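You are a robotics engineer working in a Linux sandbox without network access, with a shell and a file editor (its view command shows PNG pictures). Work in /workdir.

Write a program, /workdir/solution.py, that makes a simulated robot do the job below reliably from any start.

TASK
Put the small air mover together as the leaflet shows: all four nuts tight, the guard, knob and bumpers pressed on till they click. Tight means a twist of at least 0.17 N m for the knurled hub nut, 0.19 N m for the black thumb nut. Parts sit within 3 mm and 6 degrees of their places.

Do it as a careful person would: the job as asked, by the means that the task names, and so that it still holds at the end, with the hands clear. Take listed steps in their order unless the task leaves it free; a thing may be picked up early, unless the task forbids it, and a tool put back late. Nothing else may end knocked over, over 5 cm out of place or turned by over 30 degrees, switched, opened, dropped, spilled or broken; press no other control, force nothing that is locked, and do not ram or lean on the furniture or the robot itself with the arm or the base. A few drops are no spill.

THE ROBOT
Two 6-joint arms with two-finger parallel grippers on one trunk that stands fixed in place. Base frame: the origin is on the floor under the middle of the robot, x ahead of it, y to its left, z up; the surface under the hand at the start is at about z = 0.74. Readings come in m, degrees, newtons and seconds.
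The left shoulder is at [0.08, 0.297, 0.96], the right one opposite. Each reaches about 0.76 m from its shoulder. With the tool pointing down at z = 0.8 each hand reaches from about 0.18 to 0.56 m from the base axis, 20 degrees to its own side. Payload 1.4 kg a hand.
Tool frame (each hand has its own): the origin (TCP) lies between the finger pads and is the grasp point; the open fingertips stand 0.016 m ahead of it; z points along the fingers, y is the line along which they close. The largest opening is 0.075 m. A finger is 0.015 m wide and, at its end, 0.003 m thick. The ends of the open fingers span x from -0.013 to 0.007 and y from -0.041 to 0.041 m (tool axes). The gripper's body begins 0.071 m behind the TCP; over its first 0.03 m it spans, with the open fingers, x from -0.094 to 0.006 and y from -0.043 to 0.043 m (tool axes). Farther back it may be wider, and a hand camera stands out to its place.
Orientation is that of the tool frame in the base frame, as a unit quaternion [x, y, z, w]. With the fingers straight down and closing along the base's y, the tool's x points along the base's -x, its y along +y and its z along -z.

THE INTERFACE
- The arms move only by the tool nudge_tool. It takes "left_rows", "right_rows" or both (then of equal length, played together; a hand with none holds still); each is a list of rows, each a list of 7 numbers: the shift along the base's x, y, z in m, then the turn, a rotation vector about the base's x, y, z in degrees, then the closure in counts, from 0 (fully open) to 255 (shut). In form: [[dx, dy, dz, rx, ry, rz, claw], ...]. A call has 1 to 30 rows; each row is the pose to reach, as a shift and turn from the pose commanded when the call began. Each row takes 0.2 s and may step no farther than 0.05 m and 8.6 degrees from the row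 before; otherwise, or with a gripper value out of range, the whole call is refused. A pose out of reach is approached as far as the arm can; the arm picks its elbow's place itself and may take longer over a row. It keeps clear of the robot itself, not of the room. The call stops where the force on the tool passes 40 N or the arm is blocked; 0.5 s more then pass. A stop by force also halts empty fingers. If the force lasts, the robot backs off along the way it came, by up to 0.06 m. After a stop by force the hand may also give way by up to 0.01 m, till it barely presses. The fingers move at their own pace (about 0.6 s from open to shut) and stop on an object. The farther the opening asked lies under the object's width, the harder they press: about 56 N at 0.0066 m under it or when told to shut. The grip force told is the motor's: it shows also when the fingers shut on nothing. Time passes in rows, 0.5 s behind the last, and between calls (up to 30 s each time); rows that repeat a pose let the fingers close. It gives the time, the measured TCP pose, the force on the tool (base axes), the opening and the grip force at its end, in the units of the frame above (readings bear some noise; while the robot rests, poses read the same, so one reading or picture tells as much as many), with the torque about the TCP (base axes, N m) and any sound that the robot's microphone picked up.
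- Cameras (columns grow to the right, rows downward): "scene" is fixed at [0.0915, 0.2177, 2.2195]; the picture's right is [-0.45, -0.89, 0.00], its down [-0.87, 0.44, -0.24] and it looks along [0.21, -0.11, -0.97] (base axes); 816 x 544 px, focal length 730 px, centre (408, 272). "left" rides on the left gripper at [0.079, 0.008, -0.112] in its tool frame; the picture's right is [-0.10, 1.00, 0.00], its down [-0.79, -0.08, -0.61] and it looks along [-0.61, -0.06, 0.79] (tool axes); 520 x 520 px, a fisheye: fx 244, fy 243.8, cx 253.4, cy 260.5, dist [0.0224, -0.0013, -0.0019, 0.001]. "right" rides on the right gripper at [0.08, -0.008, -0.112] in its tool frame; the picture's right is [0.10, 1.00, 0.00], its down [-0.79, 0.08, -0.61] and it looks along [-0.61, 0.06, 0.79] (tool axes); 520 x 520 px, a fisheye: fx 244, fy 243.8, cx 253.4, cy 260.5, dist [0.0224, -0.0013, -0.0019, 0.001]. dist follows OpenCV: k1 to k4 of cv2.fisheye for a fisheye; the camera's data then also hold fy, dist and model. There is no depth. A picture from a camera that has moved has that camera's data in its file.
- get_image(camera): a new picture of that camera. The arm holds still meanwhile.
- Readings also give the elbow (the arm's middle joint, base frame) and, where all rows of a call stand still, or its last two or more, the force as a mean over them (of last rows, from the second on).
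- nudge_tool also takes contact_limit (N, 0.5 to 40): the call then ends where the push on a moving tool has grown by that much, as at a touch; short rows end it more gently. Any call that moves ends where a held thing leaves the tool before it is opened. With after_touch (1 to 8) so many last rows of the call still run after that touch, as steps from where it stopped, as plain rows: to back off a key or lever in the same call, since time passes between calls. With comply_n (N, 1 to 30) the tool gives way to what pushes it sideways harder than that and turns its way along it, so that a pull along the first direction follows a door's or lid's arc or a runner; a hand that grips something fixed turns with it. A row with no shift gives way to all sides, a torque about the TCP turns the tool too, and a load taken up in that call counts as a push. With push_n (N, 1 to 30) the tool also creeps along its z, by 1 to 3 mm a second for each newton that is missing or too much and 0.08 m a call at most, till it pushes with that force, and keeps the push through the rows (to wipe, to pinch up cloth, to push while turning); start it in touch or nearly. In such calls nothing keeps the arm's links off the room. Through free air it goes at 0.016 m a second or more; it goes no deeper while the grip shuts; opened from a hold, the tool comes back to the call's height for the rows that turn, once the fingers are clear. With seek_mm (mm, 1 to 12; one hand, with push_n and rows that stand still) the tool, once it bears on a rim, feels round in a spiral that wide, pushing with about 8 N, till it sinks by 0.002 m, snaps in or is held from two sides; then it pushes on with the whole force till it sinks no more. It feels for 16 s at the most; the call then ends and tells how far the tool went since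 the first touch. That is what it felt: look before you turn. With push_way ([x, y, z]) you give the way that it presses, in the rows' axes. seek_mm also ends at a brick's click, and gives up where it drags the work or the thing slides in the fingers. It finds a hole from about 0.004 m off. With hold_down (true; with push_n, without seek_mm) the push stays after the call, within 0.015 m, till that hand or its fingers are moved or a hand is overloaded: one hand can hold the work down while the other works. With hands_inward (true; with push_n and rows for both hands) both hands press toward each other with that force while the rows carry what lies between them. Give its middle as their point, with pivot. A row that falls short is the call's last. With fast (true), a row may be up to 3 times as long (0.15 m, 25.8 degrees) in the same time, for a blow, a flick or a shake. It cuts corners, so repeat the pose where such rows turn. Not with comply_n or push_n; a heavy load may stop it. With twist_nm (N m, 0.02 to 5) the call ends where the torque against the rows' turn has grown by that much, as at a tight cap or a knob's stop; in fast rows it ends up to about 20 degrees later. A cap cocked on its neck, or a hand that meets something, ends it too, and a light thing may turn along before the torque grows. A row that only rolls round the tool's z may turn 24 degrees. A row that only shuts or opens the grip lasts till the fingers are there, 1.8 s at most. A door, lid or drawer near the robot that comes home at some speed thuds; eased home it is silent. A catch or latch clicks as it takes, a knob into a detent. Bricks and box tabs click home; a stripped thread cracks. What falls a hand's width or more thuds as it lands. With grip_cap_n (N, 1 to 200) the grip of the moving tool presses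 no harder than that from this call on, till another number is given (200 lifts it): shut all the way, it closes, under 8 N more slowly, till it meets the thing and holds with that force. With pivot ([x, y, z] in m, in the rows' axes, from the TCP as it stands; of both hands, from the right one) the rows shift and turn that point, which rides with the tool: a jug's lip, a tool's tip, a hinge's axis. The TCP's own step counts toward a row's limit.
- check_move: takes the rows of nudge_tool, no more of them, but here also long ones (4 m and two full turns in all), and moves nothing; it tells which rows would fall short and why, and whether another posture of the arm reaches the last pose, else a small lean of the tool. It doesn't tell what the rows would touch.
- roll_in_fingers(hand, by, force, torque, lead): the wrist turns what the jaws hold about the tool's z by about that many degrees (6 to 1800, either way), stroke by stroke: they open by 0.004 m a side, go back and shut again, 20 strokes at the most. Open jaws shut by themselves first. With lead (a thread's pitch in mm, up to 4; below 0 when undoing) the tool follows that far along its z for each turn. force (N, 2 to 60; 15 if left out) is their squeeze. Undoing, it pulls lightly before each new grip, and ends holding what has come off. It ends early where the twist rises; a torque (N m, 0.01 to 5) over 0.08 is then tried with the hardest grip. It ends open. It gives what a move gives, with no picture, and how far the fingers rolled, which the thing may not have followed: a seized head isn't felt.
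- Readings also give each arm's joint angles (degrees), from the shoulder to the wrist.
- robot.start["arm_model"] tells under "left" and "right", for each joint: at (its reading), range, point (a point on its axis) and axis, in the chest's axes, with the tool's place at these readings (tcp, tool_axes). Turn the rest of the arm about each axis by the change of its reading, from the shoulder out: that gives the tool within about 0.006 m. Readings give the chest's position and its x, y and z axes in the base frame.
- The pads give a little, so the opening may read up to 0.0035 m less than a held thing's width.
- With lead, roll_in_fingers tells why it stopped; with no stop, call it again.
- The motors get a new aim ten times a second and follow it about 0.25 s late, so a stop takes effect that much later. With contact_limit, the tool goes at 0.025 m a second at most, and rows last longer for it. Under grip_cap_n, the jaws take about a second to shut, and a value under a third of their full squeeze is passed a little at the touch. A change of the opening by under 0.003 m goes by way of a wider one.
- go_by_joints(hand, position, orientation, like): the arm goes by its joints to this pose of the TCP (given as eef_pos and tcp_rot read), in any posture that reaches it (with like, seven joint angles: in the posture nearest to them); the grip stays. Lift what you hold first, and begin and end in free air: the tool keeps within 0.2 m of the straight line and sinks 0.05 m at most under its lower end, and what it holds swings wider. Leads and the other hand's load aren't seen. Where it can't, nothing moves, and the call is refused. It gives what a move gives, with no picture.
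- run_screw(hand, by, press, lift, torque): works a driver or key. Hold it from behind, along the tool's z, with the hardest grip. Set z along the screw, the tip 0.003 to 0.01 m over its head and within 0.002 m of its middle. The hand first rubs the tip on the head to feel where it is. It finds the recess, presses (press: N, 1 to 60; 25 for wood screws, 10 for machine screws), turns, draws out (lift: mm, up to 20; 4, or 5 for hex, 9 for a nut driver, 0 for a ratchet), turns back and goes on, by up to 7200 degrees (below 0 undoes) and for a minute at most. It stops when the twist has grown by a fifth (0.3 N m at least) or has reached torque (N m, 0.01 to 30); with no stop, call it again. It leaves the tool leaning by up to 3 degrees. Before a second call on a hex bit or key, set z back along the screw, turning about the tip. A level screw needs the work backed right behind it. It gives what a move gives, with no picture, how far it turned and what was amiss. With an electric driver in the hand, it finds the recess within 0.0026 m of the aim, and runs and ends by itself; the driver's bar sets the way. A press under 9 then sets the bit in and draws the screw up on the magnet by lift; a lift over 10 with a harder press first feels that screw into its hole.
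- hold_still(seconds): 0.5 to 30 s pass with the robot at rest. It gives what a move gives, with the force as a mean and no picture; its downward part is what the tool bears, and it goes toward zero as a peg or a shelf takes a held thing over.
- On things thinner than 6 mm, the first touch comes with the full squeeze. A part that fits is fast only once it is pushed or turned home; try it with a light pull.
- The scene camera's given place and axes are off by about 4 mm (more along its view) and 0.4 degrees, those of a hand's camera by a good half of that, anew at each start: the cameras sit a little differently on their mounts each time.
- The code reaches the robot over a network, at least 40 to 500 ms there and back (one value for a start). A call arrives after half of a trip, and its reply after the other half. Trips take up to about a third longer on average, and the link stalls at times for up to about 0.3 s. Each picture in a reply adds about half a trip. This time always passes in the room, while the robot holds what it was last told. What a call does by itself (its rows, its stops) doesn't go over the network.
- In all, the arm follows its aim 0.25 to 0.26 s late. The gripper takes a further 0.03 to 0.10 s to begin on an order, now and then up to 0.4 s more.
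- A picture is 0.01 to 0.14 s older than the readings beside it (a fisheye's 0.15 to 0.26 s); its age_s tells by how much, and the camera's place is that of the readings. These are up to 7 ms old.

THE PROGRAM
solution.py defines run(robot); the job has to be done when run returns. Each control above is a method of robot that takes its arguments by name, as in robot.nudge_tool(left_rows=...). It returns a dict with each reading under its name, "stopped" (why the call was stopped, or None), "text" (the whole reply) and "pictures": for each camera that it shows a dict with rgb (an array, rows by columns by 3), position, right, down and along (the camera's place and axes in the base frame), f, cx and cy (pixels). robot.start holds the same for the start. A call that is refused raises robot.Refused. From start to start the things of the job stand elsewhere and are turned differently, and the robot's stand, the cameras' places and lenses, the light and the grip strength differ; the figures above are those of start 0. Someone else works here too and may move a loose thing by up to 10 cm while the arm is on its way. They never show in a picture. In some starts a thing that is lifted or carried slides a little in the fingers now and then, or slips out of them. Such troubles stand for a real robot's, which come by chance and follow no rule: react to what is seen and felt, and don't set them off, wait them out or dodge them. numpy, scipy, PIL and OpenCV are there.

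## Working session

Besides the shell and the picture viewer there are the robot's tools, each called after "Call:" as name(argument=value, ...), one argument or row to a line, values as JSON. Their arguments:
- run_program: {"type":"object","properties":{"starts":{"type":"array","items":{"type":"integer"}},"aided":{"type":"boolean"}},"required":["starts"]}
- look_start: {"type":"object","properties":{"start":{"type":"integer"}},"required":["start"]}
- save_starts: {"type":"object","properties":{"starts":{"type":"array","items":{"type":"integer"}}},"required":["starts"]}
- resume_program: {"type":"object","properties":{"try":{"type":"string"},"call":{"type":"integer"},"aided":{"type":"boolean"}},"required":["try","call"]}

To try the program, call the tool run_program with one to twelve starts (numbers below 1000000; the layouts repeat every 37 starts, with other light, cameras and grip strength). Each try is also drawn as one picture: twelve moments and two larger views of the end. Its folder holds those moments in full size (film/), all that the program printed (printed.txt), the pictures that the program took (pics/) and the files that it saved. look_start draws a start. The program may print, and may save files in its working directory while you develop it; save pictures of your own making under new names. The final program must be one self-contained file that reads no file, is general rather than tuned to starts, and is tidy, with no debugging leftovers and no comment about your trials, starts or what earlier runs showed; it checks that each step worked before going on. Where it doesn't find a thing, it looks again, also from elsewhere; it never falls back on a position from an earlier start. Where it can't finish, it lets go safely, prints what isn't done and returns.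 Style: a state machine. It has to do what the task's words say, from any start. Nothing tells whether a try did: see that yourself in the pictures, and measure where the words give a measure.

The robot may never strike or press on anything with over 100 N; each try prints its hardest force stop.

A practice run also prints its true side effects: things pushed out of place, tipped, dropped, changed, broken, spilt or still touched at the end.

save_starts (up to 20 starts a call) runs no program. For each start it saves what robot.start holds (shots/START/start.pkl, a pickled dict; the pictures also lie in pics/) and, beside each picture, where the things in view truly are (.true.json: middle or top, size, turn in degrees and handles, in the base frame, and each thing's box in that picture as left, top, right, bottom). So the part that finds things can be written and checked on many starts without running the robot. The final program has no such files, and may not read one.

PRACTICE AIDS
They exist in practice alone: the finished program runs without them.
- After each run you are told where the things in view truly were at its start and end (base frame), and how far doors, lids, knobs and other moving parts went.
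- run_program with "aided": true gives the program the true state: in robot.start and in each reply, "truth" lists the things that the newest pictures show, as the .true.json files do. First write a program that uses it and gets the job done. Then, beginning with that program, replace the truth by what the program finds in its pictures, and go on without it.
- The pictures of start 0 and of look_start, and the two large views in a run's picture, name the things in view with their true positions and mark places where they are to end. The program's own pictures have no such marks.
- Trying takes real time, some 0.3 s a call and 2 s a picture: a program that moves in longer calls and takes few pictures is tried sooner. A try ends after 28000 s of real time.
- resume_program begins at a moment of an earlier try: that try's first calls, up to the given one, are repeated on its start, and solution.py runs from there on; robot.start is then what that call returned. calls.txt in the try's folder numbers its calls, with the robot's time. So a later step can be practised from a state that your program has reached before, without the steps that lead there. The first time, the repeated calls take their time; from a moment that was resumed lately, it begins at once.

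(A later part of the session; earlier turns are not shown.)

Call:
run_program(
  starts=[0,1,4,5,7,14,2,3,8,9,10,12],
  aided=true,
)

```text
start 0: the program ran to its end; ended at 636 s after 322 calls; force stops 0; side effects: none; picture: runs/015_start0/film.png
truly, at the start (base frame, m): lower fan shell middle [0.451, 0.027, 0.792], turned -90.0 degrees; rubber motor mount middle [0.372, 0.235, 0.747], turned 97.0 degrees; rubber motor mount middle [0.33, 0.488, 0.747], turned 113.0 degrees; rubber motor mount middle [0.426, 0.234, 0.747], turned 141.0 degrees; fan motor middle [0.379, -0.174, 0.771], turned -73.0 degrees; white impeller middle [0.569, -0.191, 0.754], turned 30.0 degrees; green capacitor middle [0.732, -0.371, 0.763], turned 116.0 degrees; snout grille middle [0.585, -0.335, 0.784], turned -90.0 degrees; upper fan shell middle [0.572, 0.329, 0.771], turned -85.0 degrees; knurled hub nut middle [0.319, -0.267, 0.747], turned 5.0 degrees; inlet guard middle [0.386, -0.419, 0.753], turned 92.0 degrees; yellow speed knob middle [0.619, 0.111, 0.749], turned 24.0 degrees; black thumb nut middle [0.417, 0.49, 0.748], turned -3.0 degrees; black thumb nut middle [0.362, 0.179, 0.748], turned -93.0 degrees; black thumb nut middle [0.297, 0.062, 0.748], turned -55.0 degrees; rubber bumper middle [0.328, 0.359, 0.749], turned 121.0 degrees
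truly, at the end (base frame, m): lower fan shell middle [0.451, 0.028, 0.792], turned -90.0 degrees; rubber motor mount middle [0.372, 0.235, 0.747], turned 97.0 degrees; rubber motor mount middle [0.33, 0.488, 0.747], turned 113.0 degrees; rubber motor mount middle [0.501, 0.282, 0.747], turned 149.0 degrees; fan motor middle [0.379, -0.174, 0.771], turned -73.0 degrees; white impeller middle [0.569, -0.191, 0.754], turned 30.0 degrees; green capacitor middle [0.732, -0.371, 0.763], turned 116.0 degrees; snout grille middle [0.585, -0.335, 0.784], turned -90.0 degrees; upper fan shell middle [0.466, 0.027, 0.815], turned -90.0 degrees; knurled hub nut middle [0.319, -0.267, 0.747], turned 5.0 degrees; inlet guard middle [0.475, 0.05, 0.853], turned 153.0 degrees; yellow speed knob middle [0.531, 0.191, 0.749], turned 5.0 degrees; black thumb nut middle [0.417, 0.49, 0.748], turned -3.0 degrees; black thumb nut middle [0.552, 0.116, 0.845], turned 143.0 degrees; black thumb nut middle [0.466, -0.051, 0.839], turned -121.0 degrees; rubber bumper middle [0.328, 0.359, 0.749], turned 121.0 degrees
Not done: nut (not tight), bumper, nut, bumper
@ 321-322 t631+5 cpu0 nut FINISH 
END calls 322 real 1246 cpu 105

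start 1: the program ran to its end; ended at 769 s after 389 calls; force stops 0; side effects: none; picture: runs/015_start1/film.png
truly, at the start (base frame, m): lower fan shell middle [0.385, -0.078, 0.792], turned -89.0 degrees; rubber motor mount middle [0.308, 0.101, 0.747], turned -76.0 degrees; rubber motor mount middle [0.271, 0.29, 0.747], turned -141.0 degrees; rubber motor mount middle [0.353, 0.097, 0.747], turned -170.0 degrees; fan motor middle [0.307, -0.321, 0.771], turned -140.0 degrees; white impeller middle [0.521, -0.322, 0.754], turned -103.0 degrees; green capacitor middle [0.352, -0.43, 0.763], turned 79.0 degrees; snout grille middle [0.535, -0.435, 0.784], turned -90.0 degrees; upper fan shell middle [0.476, 0.237, 0.771], turned -90.0 degrees; knurled hub nut middle [0.403, -0.288, 0.747], turned -176.0 degrees; inlet guard middle [0.392, -0.547, 0.753], turned -70.0 degrees; yellow speed knob middle [0.541, 0.059, 0.749], turned -60.0 degrees; black thumb nut middle [0.3, 0.181, 0.748], turned -179.0 degrees; black thumb nut middle [0.593, 0.074, 0.748], turned 66.0 degrees; black thumb nut middle [0.437, 0.084, 0.748], turned -37.0 degrees; rubber bumper middle [0.243, 0.154, 0.749], turned -41.0 degrees
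truly, at the end (base frame, m): lower fan shell middle [0.397, -0.077, 0.792], turned -97.0 degrees; rubber motor mount middle [0.308, 0.101, 0.747], turned -76.0 degrees; rubber motor mount middle [0.271, 0.29, 0.747], turned -141.0 degrees; rubber motor mount middle [0.353, 0.097, 0.747], turned -170.0 degrees; fan motor middle [0.307, -0.321, 0.771], turned -140.0 degrees; white impeller middle [0.521, -0.322, 0.754], turned -103.0 degrees; green capacitor middle [0.352, -0.43, 0.763], turned 79.0 degrees; snout grille middle [0.535, -0.435, 0.784], turned -90.0 degrees; upper fan shell middle [0.412, -0.079, 0.815], turned -97.0 degrees; knurled hub nut middle [0.403, -0.288, 0.747], turned -176.0 degrees; inlet guard middle [0.424, -0.058, 0.853], turned -3.0 degrees; yellow speed knob middle [0.541, 0.059, 0.749], turned -60.0 degrees; black thumb nut middle [0.3, 0.181, 0.748], turned -179.0 degrees; black thumb nut middle [0.509, -0.002, 0.839], turned -30.0 degrees; black thumb nut middle [0.402, -0.157, 0.839], turned -23.0 degrees; rubber bumper middle [0.243, 0.154, 0.749], turned -41.0 degrees
Not done: bumper, nut, bumper
@ 388-389 t763+6 cpu0 nut FINISH 
END calls 389 real 1638 cpu 89

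start 4: the program ran to its end; ended at 707 s after 310 calls; force stops 0; side effects: none; picture: runs/015_start4/film.png
truly, at the start (base frame, m): lower fan shell middle [0.401, -0.073, 0.792], turned -90.0 degrees; rubber motor mount middle [0.378, 0.286, 0.747], turned 150.0 degrees; rubber motor mount middle [0.307, 0.245, 0.747], turned -116.0 degrees; rubber motor mount middle [0.267, 0.267, 0.747], turned -102.0 degrees; fan motor middle [0.356, -0.27, 0.771], turned -94.0 degrees; white impeller middle [0.591, -0.276, 0.754], turned -88.0 degrees; green capacitor middle [0.34, -0.412, 0.763], turned -167.0 degrees; snout grille middle [0.535, -0.435, 0.784], turned -90.0 degrees; upper fan shell middle [0.581, 0.244, 0.771], turned -157.0 degrees; knurled hub nut middle [0.49, -0.319, 0.747], turned -119.0 degrees; inlet guard middle [0.463, -0.567, 0.753], turned 136.0 degrees; yellow speed knob middle [0.242, 0.019, 0.749], turned -49.0 degrees; black thumb nut middle [0.385, 0.169, 0.748], turned 119.0 degrees; black thumb nut middle [0.303, 0.367, 0.748], turned -140.0 degrees; black thumb nut middle [0.563, 0.04, 0.748], turned -166.0 degrees; rubber bumper middle [0.302, 0.073, 0.749], turned -6.0 degrees
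truly, at the end (base frame, m): lower fan shell middle [0.4, -0.076, 0.792], turned -91.0 degrees; rubber motor mount middle [0.378, 0.286, 0.747], turned 150.0 degrees; rubber motor mount middle [0.307, 0.245, 0.747], turned -116.0 degrees; rubber motor mount middle [0.267, 0.267, 0.747], turned -102.0 degrees; fan motor middle [0.356, -0.27, 0.771], turned -94.0 degrees; white impeller middle [0.591, -0.276, 0.754], turned -88.0 degrees; green capacitor middle [0.34, -0.412, 0.763], turned -167.0 degrees; snout grille middle [0.535, -0.435, 0.784], turned -90.0 degrees; upper fan shell middle [0.416, -0.077, 0.815], turned -91.0 degrees; knurled hub nut middle [0.49, -0.319, 0.747], turned -119.0 degrees; inlet guard middle [0.425, -0.055, 0.853], turned -155.0 degrees; yellow speed knob middle [0.242, 0.019, 0.749], turned -49.0 degrees; black thumb nut middle [0.504, 0.01, 0.842], turned 132.0 degrees; black thumb nut middle [0.414, -0.156, 0.839], turned -157.0 degrees; rubber bumper middle [0.493, -0.081, 0.841], turned -47.0 degrees; rubber bumper middle [0.262, 0.44, 0.749], turned 32.0 degrees
Not done: bumper, nut, bumper
@ 309-310 t702+5 cpu0 nut FINISH 
END calls 310 real 1379 cpu 74

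start 5: the program ran to its end; ended at 629 s after 291 calls; force stops 0; side effects: none; picture: runs/015_start5/film.png
truly, at the start (base frame, m): lower fan shell middle [0.401, -0.023, 0.792], turned -90.0 degrees; rubber motor mount middle [0.467, 0.482, 0.747], turned -13.0 degrees; rubber motor mount middle [0.315, 0.123, 0.747], turned 64.0 degrees; rubber motor mount middle [0.357, 0.467, 0.747], turned -64.0 degrees; fan motor middle [0.327, -0.222, 0.771], turned -52.0 degrees; white impeller middle [0.537, -0.223, 0.754], turned -85.0 degrees; green capacitor middle [0.402, -0.501, 0.763], turned -47.0 degrees; snout grille middle [0.535, -0.385, 0.784], turned -90.0 degrees; upper fan shell middle [0.476, 0.287, 0.771], turned -90.0 degrees; knurled hub nut middle [0.253, -0.125, 0.747], turned -106.0 degrees; inlet guard middle [0.41, -0.401, 0.753], turned -95.0 degrees; yellow speed knob middle [0.304, 0.333, 0.749], turned -45.0 degrees; black thumb nut middle [0.416, 0.136, 0.748], turned 155.0 degrees; black thumb nut middle [0.588, 0.011, 0.748], turned 70.0 degrees; black thumb nut middle [0.582, 0.133, 0.748], turned -5.0 degrees; rubber bumper middle [0.383, 0.531, 0.749], turned 103.0 degrees
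truly, at the end (base frame, m): lower fan shell middle [0.399, -0.022, 0.792], turned -94.0 degrees; rubber motor mount middle [0.467, 0.482, 0.747], turned -13.0 degrees; rubber motor mount middle [0.315, 0.123, 0.747], turned 64.0 degrees; rubber motor mount middle [0.357, 0.467, 0.747], turned -64.0 degrees; fan motor middle [0.327, -0.222, 0.771], turned -52.0 degrees; white impeller middle [0.537, -0.223, 0.754], turned -85.0 degrees; green capacitor middle [0.402, -0.501, 0.763], turned -47.0 degrees; snout grille middle [0.535, -0.385, 0.784], turned -90.0 degrees; upper fan shell middle [0.414, -0.024, 0.815], turned -95.0 degrees; knurled hub nut middle [0.253, -0.125, 0.747], turned -106.0 degrees; inlet guard middle [0.41, -0.401, 0.753], turned -95.0 degrees; yellow speed knob middle [0.304, 0.333, 0.749], turned -45.0 degrees; black thumb nut middle [0.408, -0.102, 0.839], turned 88.0 degrees; black thumb nut middle [0.588, 0.011, 0.748], turned 70.0 degrees; black thumb nut middle [0.582, 0.133, 0.748], turned -5.0 degrees; rubber bumper middle [0.383, 0.531, 0.749], turned 103.0 degrees
Not done: guard, nut, bumper, nut, bumper
@ 290-291 t624+5 cpu0 bumper FINISH 
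END calls 291 real 1362 cpu 174

start 7: the program ran to its end; ended at 449 s after 185 calls; force stops 0; side effects: none; picture: runs/015_start7/film.png
truly, at the start (base frame, m): lower fan shell middle [0.49, -0.087, 0.792], turned -94.0 degrees; rubber motor mount middle [0.327, 0.16, 0.747], turned 9.0 degrees; rubber motor mount middle [0.288, 0.238, 0.747], turned -62.0 degrees; rubber motor mount middle [0.509, 0.083, 0.747], turned 162.0 degrees; fan motor middle [0.404, -0.29, 0.771], turned 76.0 degrees; white impeller middle [0.576, -0.316, 0.754], turned 125.0 degrees; green capacitor middle [0.304, -0.468, 0.763], turned -86.0 degrees; snout grille middle [0.585, -0.435, 0.784], turned -90.0 degrees; upper fan shell middle [0.539, 0.358, 0.771], turned -73.0 degrees; knurled hub nut middle [0.301, -0.179, 0.747], turned 85.0 degrees; inlet guard middle [0.391, -0.437, 0.753], turned -89.0 degrees; yellow speed knob middle [0.439, 0.103, 0.749], turned -160.0 degrees; black thumb nut middle [0.304, 0.291, 0.748], turned -38.0 degrees; black thumb nut middle [0.586, 0.083, 0.748], turned 133.0 degrees; black thumb nut middle [0.485, 0.164, 0.748], turned 137.0 degrees; rubber bumper middle [0.372, 0.232, 0.749], turned -92.0 degrees
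truly, at the end (base frame, m): lower fan shell middle [0.407, -0.04, 0.792], turned -77.0 degrees; rubber motor mount middle [0.327, 0.16, 0.747], turned 9.0 degrees; rubber motor mount middle [0.288, 0.238, 0.747], turned -62.0 degrees; rubber motor mount middle [0.509, 0.083, 0.747], turned 162.0 degrees; fan motor middle [0.404, -0.29, 0.771], turned 76.0 degrees; white impeller middle [0.576, -0.316, 0.754], turned 125.0 degrees; green capacitor middle [0.304, -0.468, 0.763], turned -86.0 degrees; snout grille middle [0.585, -0.435, 0.784], turned -90.0 degrees; upper fan shell middle [0.422, -0.036, 0.815], turned -76.0 degrees; knurled hub nut middle [0.301, -0.179, 0.747], turned 85.0 degrees; inlet guard middle [0.391, -0.437, 0.753], turned -89.0 degrees; yellow speed knob middle [0.439, 0.103, 0.749], turned -160.0 degrees; black thumb nut middle [0.304, 0.291, 0.748], turned -38.0 degrees; black thumb nut middle [0.586, 0.083, 0.748], turned 133.0 degrees; black thumb nut middle [0.485, 0.164, 0.748], turned 137.0 degrees; rubber bumper middle [0.372, 0.232, 0.749], turned -92.0 degrees
Not done: upper, nut, bumper, guard, nut, bumper, nut, bumper
@ 184-185 t446+3 cpu0 upper FINISH 
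END calls 185 real 884 cpu 160

start 14: the program ran to its end; ended at 630 s after 279 calls; force stops 0; side effects: none; picture: runs/015_start14/film.png
truly, at the start (base frame, m): lower fan shell middle [0.442, -0.11, 0.792], turned -90.0 degrees; rubber motor mount middle [0.435, 0.14, 0.747], turned 144.0 degrees; rubber motor mount middle [0.676, -0.042, 0.747], turned 154.0 degrees; rubber motor mount middle [0.3, 0.385, 0.747], turned -143.0 degrees; fan motor middle [0.371, -0.315, 0.771], turned 118.0 degrees; white impeller middle [0.651, -0.306, 0.754], turned -174.0 degrees; green capacitor middle [0.324, -0.408, 0.763], turned 155.0 degrees; snout grille middle [0.585, -0.485, 0.784], turned -90.0 degrees; upper fan shell middle [0.677, 0.263, 0.771], turned -163.0 degrees; knurled hub nut middle [0.461, -0.263, 0.747], turned -164.0 degrees; inlet guard middle [0.468, -0.571, 0.753], turned -170.0 degrees; yellow speed knob middle [0.338, 0.202, 0.749], turned 106.0 degrees; black thumb nut middle [0.295, -0.202, 0.748], turned 175.0 degrees; black thumb nut middle [0.616, -0.105, 0.748], turned -103.0 degrees; black thumb nut middle [0.351, 0.064, 0.748], turned 86.0 degrees; rubber bumper middle [0.317, 0.292, 0.749], turned -117.0 degrees
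truly, at the end (base frame, m): lower fan shell middle [0.409, -0.096, 0.792], turned -46.0 degrees; rubber motor mount middle [0.435, 0.14, 0.747], turned 144.0 degrees; rubber motor mount middle [0.676, -0.042, 0.747], turned 154.0 degrees; fan motor middle [0.371, -0.315, 0.771], turned 118.0 degrees; white impeller middle [0.651, -0.306, 0.754], turned -174.0 degrees; green capacitor middle [0.324, -0.408, 0.763], turned 155.0 degrees; snout grille middle [0.585, -0.485, 0.784], turned -90.0 degrees; upper fan shell middle [0.421, -0.086, 0.815], turned -46.0 degrees; knurled hub nut middle [0.461, -0.263, 0.747], turned -164.0 degrees; inlet guard middle [0.411, -0.064, 0.853], turned -102.0 degrees; yellow speed knob middle [0.338, 0.202, 0.749], turned 106.0 degrees; black thumb nut middle [0.295, -0.202, 0.748], turned 175.0 degrees; black thumb nut middle [0.475, -0.142, 0.839], turned -158.0 degrees; black thumb nut middle [0.421, 0.039, 0.845], turned -81.0 degrees; rubber bumper middle [0.478, -0.034, 0.841], turned -73.0 degrees; rubber bumper middle [0.39, 0.137, 0.749], turned 108.0 degrees
Not done: nut (not tight), bumper, nut, bumper
@ 278-279 t624+6 cpu0 nut FINISH 
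END calls 279 real 1186 cpu 123

start 2: the program ran to its end; ended at 640 s after 271 calls; force stops 0; side effects: none; picture: runs/015_start2/film.png
truly, at the start (base frame, m): lower fan shell middle [0.574, -0.033, 0.792], turned 177.0 degrees; rubber motor mount middle [0.379, 0.4, 0.747], turned 134.0 degrees; rubber motor mount middle [0.481, 0.368, 0.747], turned 123.0 degrees; rubber motor mount middle [0.436, 0.113, 0.747], turned -180.0 degrees; fan motor middle [0.409, -0.299, 0.771], turned 176.0 degrees; white impeller middle [0.581, -0.266, 0.754], turned -17.0 degrees; green capacitor middle [0.567, -0.475, 0.763], turned 1.0 degrees; snout grille middle [0.635, -0.435, 0.784], turned -90.0 degrees; upper fan shell middle [0.582, 0.222, 0.771], turned -92.0 degrees; knurled hub nut middle [0.337, -0.09, 0.747], turned -179.0 degrees; inlet guard middle [0.467, -0.457, 0.753], turned -179.0 degrees; yellow speed knob middle [0.392, 0.205, 0.749], turned 92.0 degrees; black thumb nut middle [0.414, -0.087, 0.748], turned -70.0 degrees; black thumb nut middle [0.425, 0.282, 0.748], turned 129.0 degrees; black thumb nut middle [0.39, 0.045, 0.748], turned 64.0 degrees; rubber bumper middle [0.435, 0.409, 0.749], turned -52.0 degrees
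truly, at the end (base frame, m): lower fan shell middle [0.443, -0.029, 0.792], turned -141.0 degrees; rubber motor mount middle [0.434, -0.04, 0.754], turned 66.0 degrees; rubber motor mount middle [0.491, 0.005, 0.754], turned 69.0 degrees; rubber motor mount middle [0.503, -0.066, 0.754], turned -131.0 degrees; fan motor middle [0.483, -0.041, 0.792], turned -141.0 degrees; white impeller middle [0.476, -0.034, 0.803], turned 12.0 degrees; green capacitor middle [0.567, -0.475, 0.763], turned 1.0 degrees; snout grille middle [0.635, -0.435, 0.784], turned -90.0 degrees; upper fan shell middle [0.582, 0.222, 0.771], turned -92.0 degrees; knurled hub nut middle [0.476, -0.033, 0.826], turned -145.0 degrees; inlet guard middle [0.467, -0.457, 0.753], turned -179.0 degrees; yellow speed knob middle [0.392, 0.205, 0.749], turned 92.0 degrees; black thumb nut middle [0.362, -0.196, 0.748], turned -138.0 degrees; black thumb nut middle [0.425, 0.282, 0.748], turned 129.0 degrees; black thumb nut middle [0.363, 0.118, 0.748], turned 65.0 degrees; rubber bumper middle [0.435, 0.409, 0.749], turned -52.0 degrees
Not done: hub nut (not tight), knob, capacitor, grille
@ 270-271 t633+7 cpu0 hub nut FINISH 
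END calls 271 real 1175 cpu 139

start 3: the program ran to its end; ended at 647 s after 337 calls; force stops 0; side effects: none; picture: runs/015_start3/film.png
truly, at the start (base frame, m): lower fan shell middle [0.533, -0.123, 0.792], turned 88.0 degrees; rubber motor mount middle [0.54, 0.242, 0.747], turned 80.0 degrees; rubber motor mount middle [0.363, -0.094, 0.747], turned -58.0 degrees; rubber motor mount middle [0.301, -0.057, 0.747], turned -155.0 degrees; fan motor middle [0.325, -0.522, 0.771], turned -55.0 degrees; white impeller middle [0.431, -0.33, 0.754], turned 86.0 degrees; green capacitor middle [0.318, -0.391, 0.763], turned -68.0 degrees; snout grille middle [0.585, -0.485, 0.784], turned -90.0 degrees; upper fan shell middle [0.707, 0.205, 0.771], turned -3.0 degrees; knurled hub nut middle [0.318, -0.323, 0.747], turned -12.0 degrees; inlet guard middle [0.492, -0.568, 0.753], turned 81.0 degrees; yellow speed knob middle [0.372, -0.173, 0.749], turned -139.0 degrees; black thumb nut middle [0.446, 0.271, 0.748], turned 121.0 degrees; black thumb nut middle [0.351, 0.028, 0.748], turned -84.0 degrees; black thumb nut middle [0.479, 0.093, 0.748], turned 58.0 degrees; rubber bumper middle [0.36, 0.096, 0.749], turned -7.0 degrees
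truly, at the end (base frame, m): lower fan shell middle [0.533, -0.123, 0.792], turned 88.0 degrees; rubber motor mount middle [0.466, -0.144, 0.754], turned -107.0 degrees; rubber motor mount middle [0.529, -0.182, 0.754], turned 167.0 degrees; fan motor middle [0.514, -0.136, 0.792], turned -31.0 degrees; white impeller middle [0.509, -0.145, 0.803], turned 108.0 degrees; green capacitor middle [0.318, -0.391, 0.763], turned -68.0 degrees; snout grille middle [0.585, -0.485, 0.784], turned -90.0 degrees; upper fan shell middle [0.707, 0.205, 0.771], turned -3.0 degrees; knurled hub nut middle [0.483, -0.161, 0.798], turned -175.0 degrees; inlet guard middle [0.492, -0.568, 0.753], turned 81.0 degrees; yellow speed knob middle [0.372, -0.173, 0.749], turned -139.0 degrees; black thumb nut middle [0.446, 0.271, 0.748], turned 121.0 degrees; black thumb nut middle [0.351, 0.028, 0.748], turned -84.0 degrees; black thumb nut middle [0.479, 0.093, 0.748], turned 58.0 degrees; rubber bumper middle [0.296, -0.19, 0.749], turned 90.0 degrees; rubber bumper middle [0.494, 0.239, 0.749], turned 124.0 degrees
Not done: knob, capacitor, grille
@ 336-337 t645+2 cpu0 hub nut FINISH 
END calls 337 real 1365 cpu 164

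start 8: the program ran to its end; ended at 628 s after 339 calls; force stops 0; side effects: none; picture: runs/015_start8/film.png
truly, at the start (base frame, m): lower fan shell middle [0.501, -0.123, 0.792], turned -90.0 degrees; rubber motor mount middle [0.566, 0.165, 0.747], turned -114.0 degrees; rubber motor mount middle [0.406, 0.204, 0.747], turned 12.0 degrees; rubber motor mount middle [0.411, 0.38, 0.747], turned -118.0 degrees; fan motor middle [0.465, -0.353, 0.771], turned -50.0 degrees; white impeller middle [0.632, -0.328, 0.754], turned 92.0 degrees; green capacitor middle [0.754, -0.434, 0.763], turned 176.0 degrees; snout grille middle [0.635, -0.485, 0.784], turned -90.0 degrees; upper fan shell middle [0.647, 0.327, 0.771], turned 91.0 degrees; knurled hub nut middle [0.349, -0.275, 0.747], turned 154.0 degrees; inlet guard middle [0.492, -0.515, 0.753], turned 51.0 degrees; yellow speed knob middle [0.346, -0.098, 0.749], turned 12.0 degrees; black thumb nut middle [0.502, 0.234, 0.748], turned 136.0 degrees; black thumb nut middle [0.675, 0.155, 0.748], turned 171.0 degrees; black thumb nut middle [0.581, 0.035, 0.748], turned -132.0 degrees; rubber bumper middle [0.381, 0.027, 0.749], turned -48.0 degrees
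truly, at the end (base frame, m): lower fan shell middle [0.501, -0.123, 0.792], turned -90.0 degrees; rubber motor mount middle [0.568, -0.1, 0.754], turned -135.0 degrees; rubber motor mount middle [0.504, -0.064, 0.754], turned -8.0 degrees; rubber motor mount middle [0.504, -0.137, 0.754], turned 172.0 degrees; fan motor middle [0.52, -0.091, 0.792], turned 29.0 degrees; white impeller middle [0.525, -0.1, 0.803], turned 150.0 degrees; green capacitor middle [0.409, -0.122, 0.779], turned -173.0 degrees; snout grille middle [0.579, -0.226, 0.786], turned -90.0 degrees; upper fan shell middle [0.647, 0.327, 0.771], turned 91.0 degrees; knurled hub nut middle [0.525, -0.1, 0.819], turned 100.0 degrees; inlet guard middle [0.492, -0.515, 0.753], turned 51.0 degrees; yellow speed knob middle [0.409, -0.17, 0.783], turned -88.0 degrees; black thumb nut middle [0.502, 0.234, 0.748], turned 136.0 degrees; black thumb nut middle [0.675, 0.155, 0.748], turned 171.0 degrees; black thumb nut middle [0.581, 0.035, 0.748], turned -132.0 degrees; rubber bumper middle [0.381, 0.027, 0.749], turned -48.0 degrees
The air mover is assembled.
@ 338-339 t624+5 cpu0 grille FINISH 
END calls 339 real 1447 cpu 103

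start 9: the program ran to its end; ended at 636 s after 355 calls; force stops 0; side effects: none; picture: runs/015_start9/film.png
truly, at the start (base frame, m): lower fan shell middle [0.478, -0.022, 0.792], turned -90.0 degrees; rubber motor mount middle [0.344, 0.374, 0.747], turned -18.0 degrees; rubber motor mount middle [0.416, 0.131, 0.747], turned 55.0 degrees; rubber motor mount middle [0.36, 0.53, 0.747], turned 110.0 degrees; fan motor middle [0.47, -0.215, 0.771], turned 104.0 degrees; white impeller middle [0.648, -0.257, 0.754], turned -82.0 degrees; green capacitor middle [0.577, -0.425, 0.763], turned 43.0 degrees; snout grille middle [0.635, -0.385, 0.784], turned -90.0 degrees; upper fan shell middle [0.643, 0.343, 0.771], turned -86.0 degrees; knurled hub nut middle [0.528, -0.325, 0.747], turned 96.0 degrees; inlet guard middle [0.419, -0.459, 0.753], turned -122.0 degrees; yellow speed knob middle [0.707, 0.117, 0.749], turned -86.0 degrees; black thumb nut middle [0.46, 0.556, 0.748], turned -139.0 degrees; black thumb nut middle [0.535, 0.164, 0.748], turned -64.0 degrees; black thumb nut middle [0.63, 0.072, 0.748], turned -12.0 degrees; rubber bumper middle [0.389, 0.179, 0.749], turned 78.0 degrees
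truly, at the end (base frame, m): lower fan shell middle [0.446, 0.022, 0.792], turned -89.0 degrees; rubber motor mount middle [0.449, 0.081, 0.754], turned -66.0 degrees; rubber motor mount middle [0.45, 0.007, 0.754], turned 76.0 degrees; fan motor middle [0.464, 0.035, 0.792], turned 151.0 degrees; white impeller middle [0.47, 0.044, 0.803], turned -42.0 degrees; green capacitor middle [0.354, 0.021, 0.779], turned 94.0 degrees; snout grille middle [0.525, -0.081, 0.786], turned -89.0 degrees; upper fan shell middle [0.643, 0.343, 0.771], turned -86.0 degrees; knurled hub nut middle [0.368, -0.097, 0.747], turned 143.0 degrees; inlet guard middle [0.419, -0.459, 0.753], turned -122.0 degrees; yellow speed knob middle [0.355, -0.027, 0.783], turned -81.0 degrees; black thumb nut middle [0.46, 0.556, 0.748], turned -139.0 degrees; black thumb nut middle [0.535, 0.164, 0.748], turned -64.0 degrees; black thumb nut middle [0.513, 0.22, 0.748], turned -12.0 degrees; rubber bumper middle [0.389, 0.179, 0.749], turned 78.0 degrees; rubber bumper middle [0.399, 0.264, 0.749], turned -127.0 degrees
The air mover is assembled.
@ 354-355 t631+5 cpu0 grille FINISH 
END calls 355 real 1379 cpu 137

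start 10: the program ran to its end; ended at 447 s after 208 calls; force stops 0; side effects: none; picture: runs/015_start10/film.png
truly, at the start (base frame, m): lower fan shell middle [0.645, -0.118, 0.792], turned 178.0 degrees; rubber motor mount middle [0.461, 0.35, 0.747], turned -100.0 degrees; rubber motor mount middle [0.655, 0.366, 0.747], turned 138.0 degrees; rubber motor mount middle [0.44, 0.061, 0.747], turned 72.0 degrees; fan motor middle [0.487, -0.318, 0.771], turned 86.0 degrees; white impeller middle [0.631, -0.351, 0.754], turned -179.0 degrees; green capacitor middle [0.519, -0.424, 0.763], turned -64.0 degrees; snout grille middle [0.685, -0.435, 0.784], turned -90.0 degrees; upper fan shell middle [0.673, 0.21, 0.771], turned -173.0 degrees; knurled hub nut middle [0.48, -0.103, 0.747], turned 96.0 degrees; inlet guard middle [0.476, -0.563, 0.753], turned -80.0 degrees; yellow speed knob middle [0.582, 0.052, 0.749], turned -175.0 degrees; black thumb nut middle [0.467, 0.267, 0.748], turned -176.0 degrees; black thumb nut middle [0.397, -0.1, 0.748], turned -125.0 degrees; black thumb nut middle [0.441, 0.447, 0.748], turned -133.0 degrees; rubber bumper middle [0.502, 0.446, 0.749], turned 50.0 degrees
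truly, at the end (base frame, m): lower fan shell middle [0.512, -0.122, 0.792], turned 175.0 degrees; rubber motor mount middle [0.57, -0.13, 0.754], turned 177.0 degrees; rubber motor mount middle [0.492, 0.041, 0.747], turned 85.0 degrees; rubber motor mount middle [0.529, -0.19, 0.754], turned 37.0 degrees; fan motor middle [0.487, -0.318, 0.771], turned 86.0 degrees; white impeller middle [0.631, -0.351, 0.754], turned -179.0 degrees; green capacitor middle [0.519, -0.424, 0.763], turned -64.0 degrees; snout grille middle [0.685, -0.435, 0.784], turned -90.0 degrees; upper fan shell middle [0.673, 0.21, 0.771], turned -173.0 degrees; knurled hub nut middle [0.417, -0.272, 0.747], turned 51.0 degrees; inlet guard middle [0.476, -0.563, 0.753], turned -80.0 degrees; yellow speed knob middle [0.582, 0.052, 0.749], turned -175.0 degrees; black thumb nut middle [0.467, 0.267, 0.748], turned -176.0 degrees; black thumb nut middle [0.397, -0.1, 0.748], turned -125.0 degrees; black thumb nut middle [0.441, 0.447, 0.748], turned -133.0 degrees; rubber bumper middle [0.502, 0.446, 0.749], turned 50.0 degrees
Not done: mount, motor, impeller, hub nut, knob, capacitor, grille
@ 199-208 t428+20 cpu3 mount FINISH 
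END calls 208 real 935 cpu 93

start 12: the program ran to its end; ended at 358 s after 157 calls; force stops 1, the hardest at 53 N; side effects: none; picture: runs/015_start12/film.png
truly, at the start (base frame, m): lower fan shell middle [0.589, -0.16, 0.792], turned 72.0 degrees; rubber motor mount middle [0.431, 0.219, 0.747], turned -163.0 degrees; rubber motor mount middle [0.481, 0.2, 0.747], turned 26.0 degrees; rubber motor mount middle [0.486, 0.094, 0.747], turned -89.0 degrees; fan motor middle [0.469, -0.398, 0.771], turned 0.0 degrees; white impeller middle [0.651, -0.41, 0.754], turned -23.0 degrees; green capacitor middle [0.399, -0.313, 0.763], turned 67.0 degrees; snout grille middle [0.685, -0.535, 0.784], turned -90.0 degrees; upper fan shell middle [0.726, 0.192, 0.771], turned 17.0 degrees; knurled hub nut middle [0.421, -0.578, 0.747], turned 110.0 degrees; inlet guard middle [0.565, -0.592, 0.753], turned 60.0 degrees; yellow speed knob middle [0.415, -0.224, 0.749], turned 93.0 degrees; black thumb nut middle [0.401, 0.096, 0.748], turned 16.0 degrees; black thumb nut middle [0.539, 0.274, 0.748], turned 75.0 degrees; black thumb nut middle [0.379, -0.119, 0.748], turned -69.0 degrees; rubber bumper middle [0.604, 0.03, 0.749], turned 25.0 degrees
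truly, at the end (base frame, m): lower fan shell middle [0.498, -0.092, 0.792], turned 69.0 degrees; rubber motor mount middle [0.431, 0.219, 0.747], turned -163.0 degrees; rubber motor mount middle [0.454, 0.101, 0.747], turned 18.0 degrees; rubber motor mount middle [0.429, -0.089, 0.754], turned -115.0 degrees; fan motor middle [0.469, -0.398, 0.771], turned 0.0 degrees; white impeller middle [0.651, -0.41, 0.754], turned -23.0 degrees; green capacitor middle [0.399, -0.313, 0.763], turned 67.0 degrees; snout grille middle [0.685, -0.535, 0.784], turned -90.0 degrees; upper fan shell middle [0.726, 0.192, 0.771], turned 17.0 degrees; knurled hub nut middle [0.421, -0.578, 0.747], turned 110.0 degrees; inlet guard middle [0.565, -0.592, 0.753], turned 60.0 degrees; yellow speed knob middle [0.415, -0.224, 0.749], turned 93.0 degrees; black thumb nut middle [0.401, 0.096, 0.748], turned 16.0 degrees; black thumb nut middle [0.539, 0.274, 0.748], turned 75.0 degrees; black thumb nut middle [0.469, -0.298, 0.748], turned -116.0 degrees; rubber bumper middle [0.604, 0.03, 0.749], turned 25.0 degrees
Not done: mount, mount, motor, impeller, hub nut, knob, capacitor, grille
@ 148-157 t339+18 cpu2 mount FINISH 
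END calls 157 real 724 cpu 79
```

```bash
cd /workdir/dev; cat > s.sh <<'E'
#!/bin/bash
# usage: s.sh run start [grep-out pattern]
grep -v '^  #' /workdir/runs/$1_start$2/out.txt | grep -v -E "${3:-REACH $|CARRY $|CHOOSE $|RECOVER $}" | sed -E 's/ +/ /g; s/\[ /[/g; s/ cpu[0-4] / /; s/^@ //; s/([0-9]\.[0-9])[0-9]+( |\])/\1\2/g' | cut -c1-170
E
chmod +x s.sh; for s in 1 0 7; do echo "=== $s"; ./s.sh 015 $s; done
```

```text
=== 1
/workdir/runs/015_start1 True
0-23 t0+63 cpu29 mount SURVEY unseen [] bounds [0.2 -0.6 0.6 0.3]
23-23 t63+0 upper ARRANGE 
23-23 t63+0 upper CHOOSE upper l20 cost 0.3 from [0.4 0.2] to seat dyaw 1
25-30 t71+7 upper GRASP gap 40.7
31-35 t82+6 upper ALIGN miss [1.4 0.4 18.8] skew [0.3 0.2] m0.78/432
35-38 t87+4 upper INSERT miss [0.2 0.0 -0.0] skew [0.2 0.1] m0.74/382
38-42 t91+5 upper RELEASE miss [0.1 -0.2 0. ] skew [0.1 0.2] m0.79/451 TRUE [0.5 1. 44. ] yaw -0 tilt 0
42-42 t96+0 nut CHOOSE nut l30 cost 3.4 from [0.4 0.0] to seat dyaw -89
44-50 t102+9 nut GRASP gap 24.5
51-64 t114+16 cpu5 nut ALIGN miss [-3.2 4.3 5.1] skew [0.1 0. ] m0.84/44
64-69 t130+9 nut INSERT miss [0.1 0.7 -1.3 ] skew [0.5 0. ] m0.83/43
69-73 t139+4 nut RELEASE miss [0.1 0.8 0. ] skew [0.1 0. ] m0.82/48 TRUE [101.7 -9.6 98. ] yaw 90 tilt 0
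73-134 t143+140 cpu6 nut SCREW turned 2280 z -6.8 m0.6 TRUE [101.7 -9.6 92. ] yaw 74 tilt 0
134-134 t283+0 bumper CHOOSE bumper r10 cost 9.1 from [0.2 -0.0] to seat dyaw -89
136-142 t288+8 bumper GRASP gap 18.7
143-156 t300+17 cpu6 bumper ALIGN miss [-3.7 -2.8 11.2] skew [0.3 0. ] m0.47/19
156-158 t317+4 bumper INSERT miss [-1.0 0.6 1.7] skew [0.3 0. ] m0.47/19
158-162 t321+4 bumper RELEASE miss [0.2 0.2 0. ] skew [0.0 0. ] m0.72/36 TRUE [-212.9 -162.2 0. ] yaw 48 tilt 0
162-162 t325+0 guard CHOOSE guard r10 cost 0.1 from [0.3 -0.5] to seat dyaw -89
164-170 t330+7 guard GRASP gap 24.6
171-175 t342+4 guard ALIGN miss [0.4 0.6 9.3] skew [0.5 0. ] m0.53/113
175-176 t347+2 guard INSERT miss [-0.2 0.1 -0.5] skew [0.5 0. ] m0.53/113
176-180 t349+4 guard RELEASE miss [-0.1 -0.0 0. ] skew [0.0 0. ] m0.67/104 TRUE [-0.0 0.1 99. ] yaw 94 tilt 0
180-180 t353+0 nut CHOOSE nut l30 cost 2.6 from [0.5 0.0] to seat dyaw -89
183-188 t362+7 nut GRASP gap 24.8
189-202 t371+15 cpu5 nut ALIGN miss [-3.0 1.8 8.9] skew [0.0 0. ] m0.84/44
202-207 t386+9 nut INSERT miss [-0.1 0.6 -1.3] skew [0.7 0. ] m0.83/42
207-211 t395+5 nut RELEASE miss [-0.2 0.9 0. ] skew [0.0 0. ] m0.85/47 TRUE [-64.7 78.2 98. ] yaw 141 tilt 0
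nut, screw: the jaws did not shut on the nut
211-219 t399+18 nut SCREW BAD turned 129 z -0.4 m0.8 TRUE [-65.5 77.7 98. ] yaw 36 tilt 0
223-388 t422+341 cpu12 nut SCREW turned 3906 z -7.0 m0.7 TRUE [-65.5 77.7 92. ] yaw 67 tilt 0
LIMIT
Not done: bumper, nut, bumper
388-389 t763+6 nut FINISH 
END calls 389 real 1638 cpu 89
=== 0
/workdir/runs/015_start0 True
0-25 t0+72 cpu32 mount SURVEY unseen [] bounds [0.2 -0.4 0.7 0.5 ]
25-25 t72+0 upper ARRANGE knob l30 cost 5.2 from [0.6 0.1] to [0.5 0.1] dyaw 0
27-33 t81+8 upper GRASP gap 26.5
34-36 t92+4 upper ALIGN miss [0.8 1.6 15.7] skew [0.0 0.3] m0.72/37
36-37 t96+2 upper INSERT miss [0.8 -0.5 -0.6] skew [0.2 0.0] m0.72/37
37-41 t98+5 upper RELEASE miss [1.1 -0.5 0.0] skew [0.0 -1.9] m0.80/41 TRUE [-141.5 55.7 0. ] yaw 95 tilt 0
41-41 t103+0 upper ARRANGE 
41-41 t103+0 upper CHOOSE upper l20 cost 0.3 from [0.5 0.3] to seat dyaw -5
43-49 t107+8 upper GRASP gap 41.0
50-63 t119+19 cpu7 upper ALIGN miss [-3.1 -0.4 23.8] skew [2.2 0.1 ] m0.74/445
63-66 t137+4 upper INSERT miss [0.8 0.0 1.9] skew [1.4 -0.1] m0.72/423
66-70 t142+6 upper RELEASE miss [0.1 -0.0 0. ] skew [0.1 -0.2] m0.76/456 TRUE [1.3 1. 44. ] yaw 0 tilt 0
70-70 t148+0 nut CHOOSE nut r10 cost 0.9 from [0.2 0.0] to seat dyaw -90
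73-78 t159+7 nut GRASP gap 23.1
79-83 t169+4 nut ALIGN miss [-0.3 0.1 8.7] skew [0.6 0. ] m0.66/35
83-86 t173+3 nut INSERT miss [0.4 0.6 -2.2] skew [0.7 0. ] m0.64/35
86-90 t176+5 nut RELEASE miss [-0.0 0.1 0. ] skew [0.1 0. ] m0.74/48 TRUE [101.5 -9.3 98. ] yaw -11 tilt 0
90-154 t181+140 cpu6 nut SCREW turned 2184 z -5.9 m0.6 TRUE [101.5 -9.3 92. ] yaw -32 tilt 0
154-154 t321+0 bumper CHOOSE bumper l38 cost 8.3 from [0.4 0.1] to seat dyaw -91
157-162 t333+9 bumper GRASP gap 18.3
163-167 t345+4 bumper ALIGN miss [1.5 -0.3 13.3] skew [0.5 0. ] m0.72/19
bumper, insert: the part does not enter its seat
167-170 t349+19 bumper INSERT BAD miss [2.1 -1.2 10.8] skew [5.2 0. ] m0.69/15
172-174 t374+2 bumper ALIGN miss [-2.4 -0.3 9.9] skew [0.6 0. ] m0.64/23
174-175 t377+2 bumper INSERT miss [2.3 0.7 2.5] skew [0.2 0. ] m0.64/23
175-179 t378+4 bumper RELEASE miss [4.5 -0.0 0. ] skew [0. 0.] m0.86/29 TRUE [-141.5 130.7 0. ] yaw -169 tilt 0
179-179 t383+0 bumper CHOOSE bumper l30 cost 5.7 from [0.6 0.1] to seat dyaw -150
181-186 t385+7 bumper GRASP gap 18.6
187-194 t395+8 bumper ALIGN miss [-0.0 0.9 12.4] skew [1.2 0. ] m0.80/18
bumper, insert: the part does not enter its seat
194-197 t403+19 bumper INSERT BAD miss [1.6 -1.6 11.2] skew [4.7 0. ] m0.80/17
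199-201 t427+2 bumper ALIGN miss [1.2 -0.2 11.2 ] skew [0.4 0. ] m0.63/21
201-202 t430+2 bumper INSERT miss [0.0 -0.6 1.0] skew [0.4 0. ] m0.63/21
202-206 t431+4 bumper RELEASE miss [2.5 -0.3 0. ] skew [0. 0.] m0.86/29 TRUE [-141.5 129.7 0. ] yaw -169 tilt 0
206-206 t436+0 bumper CHOOSE bumper l30 cost 5.7 from [0.6 0.1] to seat dyaw -150
208-213 t438+7 bumper GRASP gap 18.4
214-221 t448+8 bumper ALIGN miss [-0.4 0.4 13.6 ] skew [0.0 0. ] m0.72/23
bumper, insert: the part does not enter its seat
221-224 t456+19 bumper INSERT BAD miss [0.2 -0.6 12.7] skew [4.4 0. ] m0.74/23
SKIP bumper
Not done: bumper, guard, nut, bumper, nut, bumper
234-234 t494+0 guard CHOOSE guard r30 cost 2.0 from [0.3 -0.4] to seat dyaw -91
236-242 t496+7 guard GRASP gap 24.5
guard, carry: the right arm was stopped on its way
242-243 t503+3 guard CARRY BAD 
247-257 t510+20 cpu6 guard SEARCH 
257-257 t530+0 guard CHOOSE guard r30 cost 2.0 from [0.4 -0.4 ] to seat dyaw -91
259-265 t534+7 guard GRASP gap 24.6
266-279 t545+15 cpu5 guard ALIGN miss [-4.0 -3.5 6.5] skew [0.0 0. ] m0.57/132
279-285 t561+8 guard INSERT miss [-0.1 -1.0 -4.5] skew [0.4 0. ] m0.57/132
285-289 t569+4 guard RELEASE miss [-1.3 -1.4 0. ] skew [0.1 0. ] m0.59/132 TRUE [0.5 0.7 99. ] yaw -117 tilt 0
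289-289 t573+0 nut CHOOSE nut l20 cost 1.4 from [0.3 0.1] to seat dyaw -90
292-297 t582+8 nut GRASP gap 23.3
298-302 t594+4 nut ALIGN miss [1.6 -0.2 11.9] skew [0.2 0. ] m0.82/39
302-305 t598+4 nut INSERT miss [-0.4 0.2 -0.9 ] skew [0.0 0. ] m0.75/39
305-309 t602+5 nut RELEASE miss [-0.5 0.5 0. ] skew [0.0 0. ] m0.84/49 TRUE [-65.5 77.7 98. ] yaw 0 tilt 0
nut, screw: the jaws did not shut on the nut
309-317 t608+19 nut SCREW BAD turned 128 z -0.4 m0.8 TRUE [-65.5 76.7 98. ] yaw -127 tilt 0
LIMIT
Not done: nut (not tight), bumper, nut, bumper
321-322 t631+5 nut FINISH 
END calls 322 real 1246 cpu 105
=== 7
/workdir/runs/015_start7 True
0-25 t0+64 cpu26 mount SURVEY unseen [] bounds [0.2 -0.4 0.6 0.4]
25-25 t64+0 cpu7 upper ARRANGE lower r20 cost 0.7 from [0.5 -0.0] to [0.4 -0.0] dyaw 15
28-32 t80+6 upper GRASP gap 4.9
32-38 t87+9 upper DRAG off [8.7 4.8] 2 seen True m0.73
38-38 t96+0 upper ARRANGE 
38-38 t96+0 upper CHOOSE upper l20 cost 0.3 from [0.5 0.3] to seat dyaw -3
41-46 t106+6 upper GRASP gap 40.9
47-60 t117+17 cpu6 upper ALIGN miss [-3.8 1.0 18.1] skew [0.2 0.0] m0.79/412
60-65 t134+23 upper INSERT miss [0.1 -0.4 -0.0] skew [0.2 -0.3] m0.74/370
upper, release: the part sits askew
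65-69 t157+5 upper RELEASE BAD miss [-0.3 -1.9 9.8 ] skew [6.0 0.4] m0.53/435 TRUE [-1.2 0.7 32. ] yaw 0 tilt 9
73-73 t167+0 upper CHOOSE upper l20 cost 0.3 from [0.4 -0.0] to seat dyaw -0
upper, grasp: the part is not between the fingers
75-78 t173+4 upper GRASP BAD gap 60.6
upper, search: the lower is not to be found
82-184 t184+262 cpu102 upper SEARCH BAD 
Not done: upper, nut, bumper, guard, nut, bumper, nut, bumper
184-185 t446+3 upper FINISH 
END calls 185 real 884 cpu 160
```

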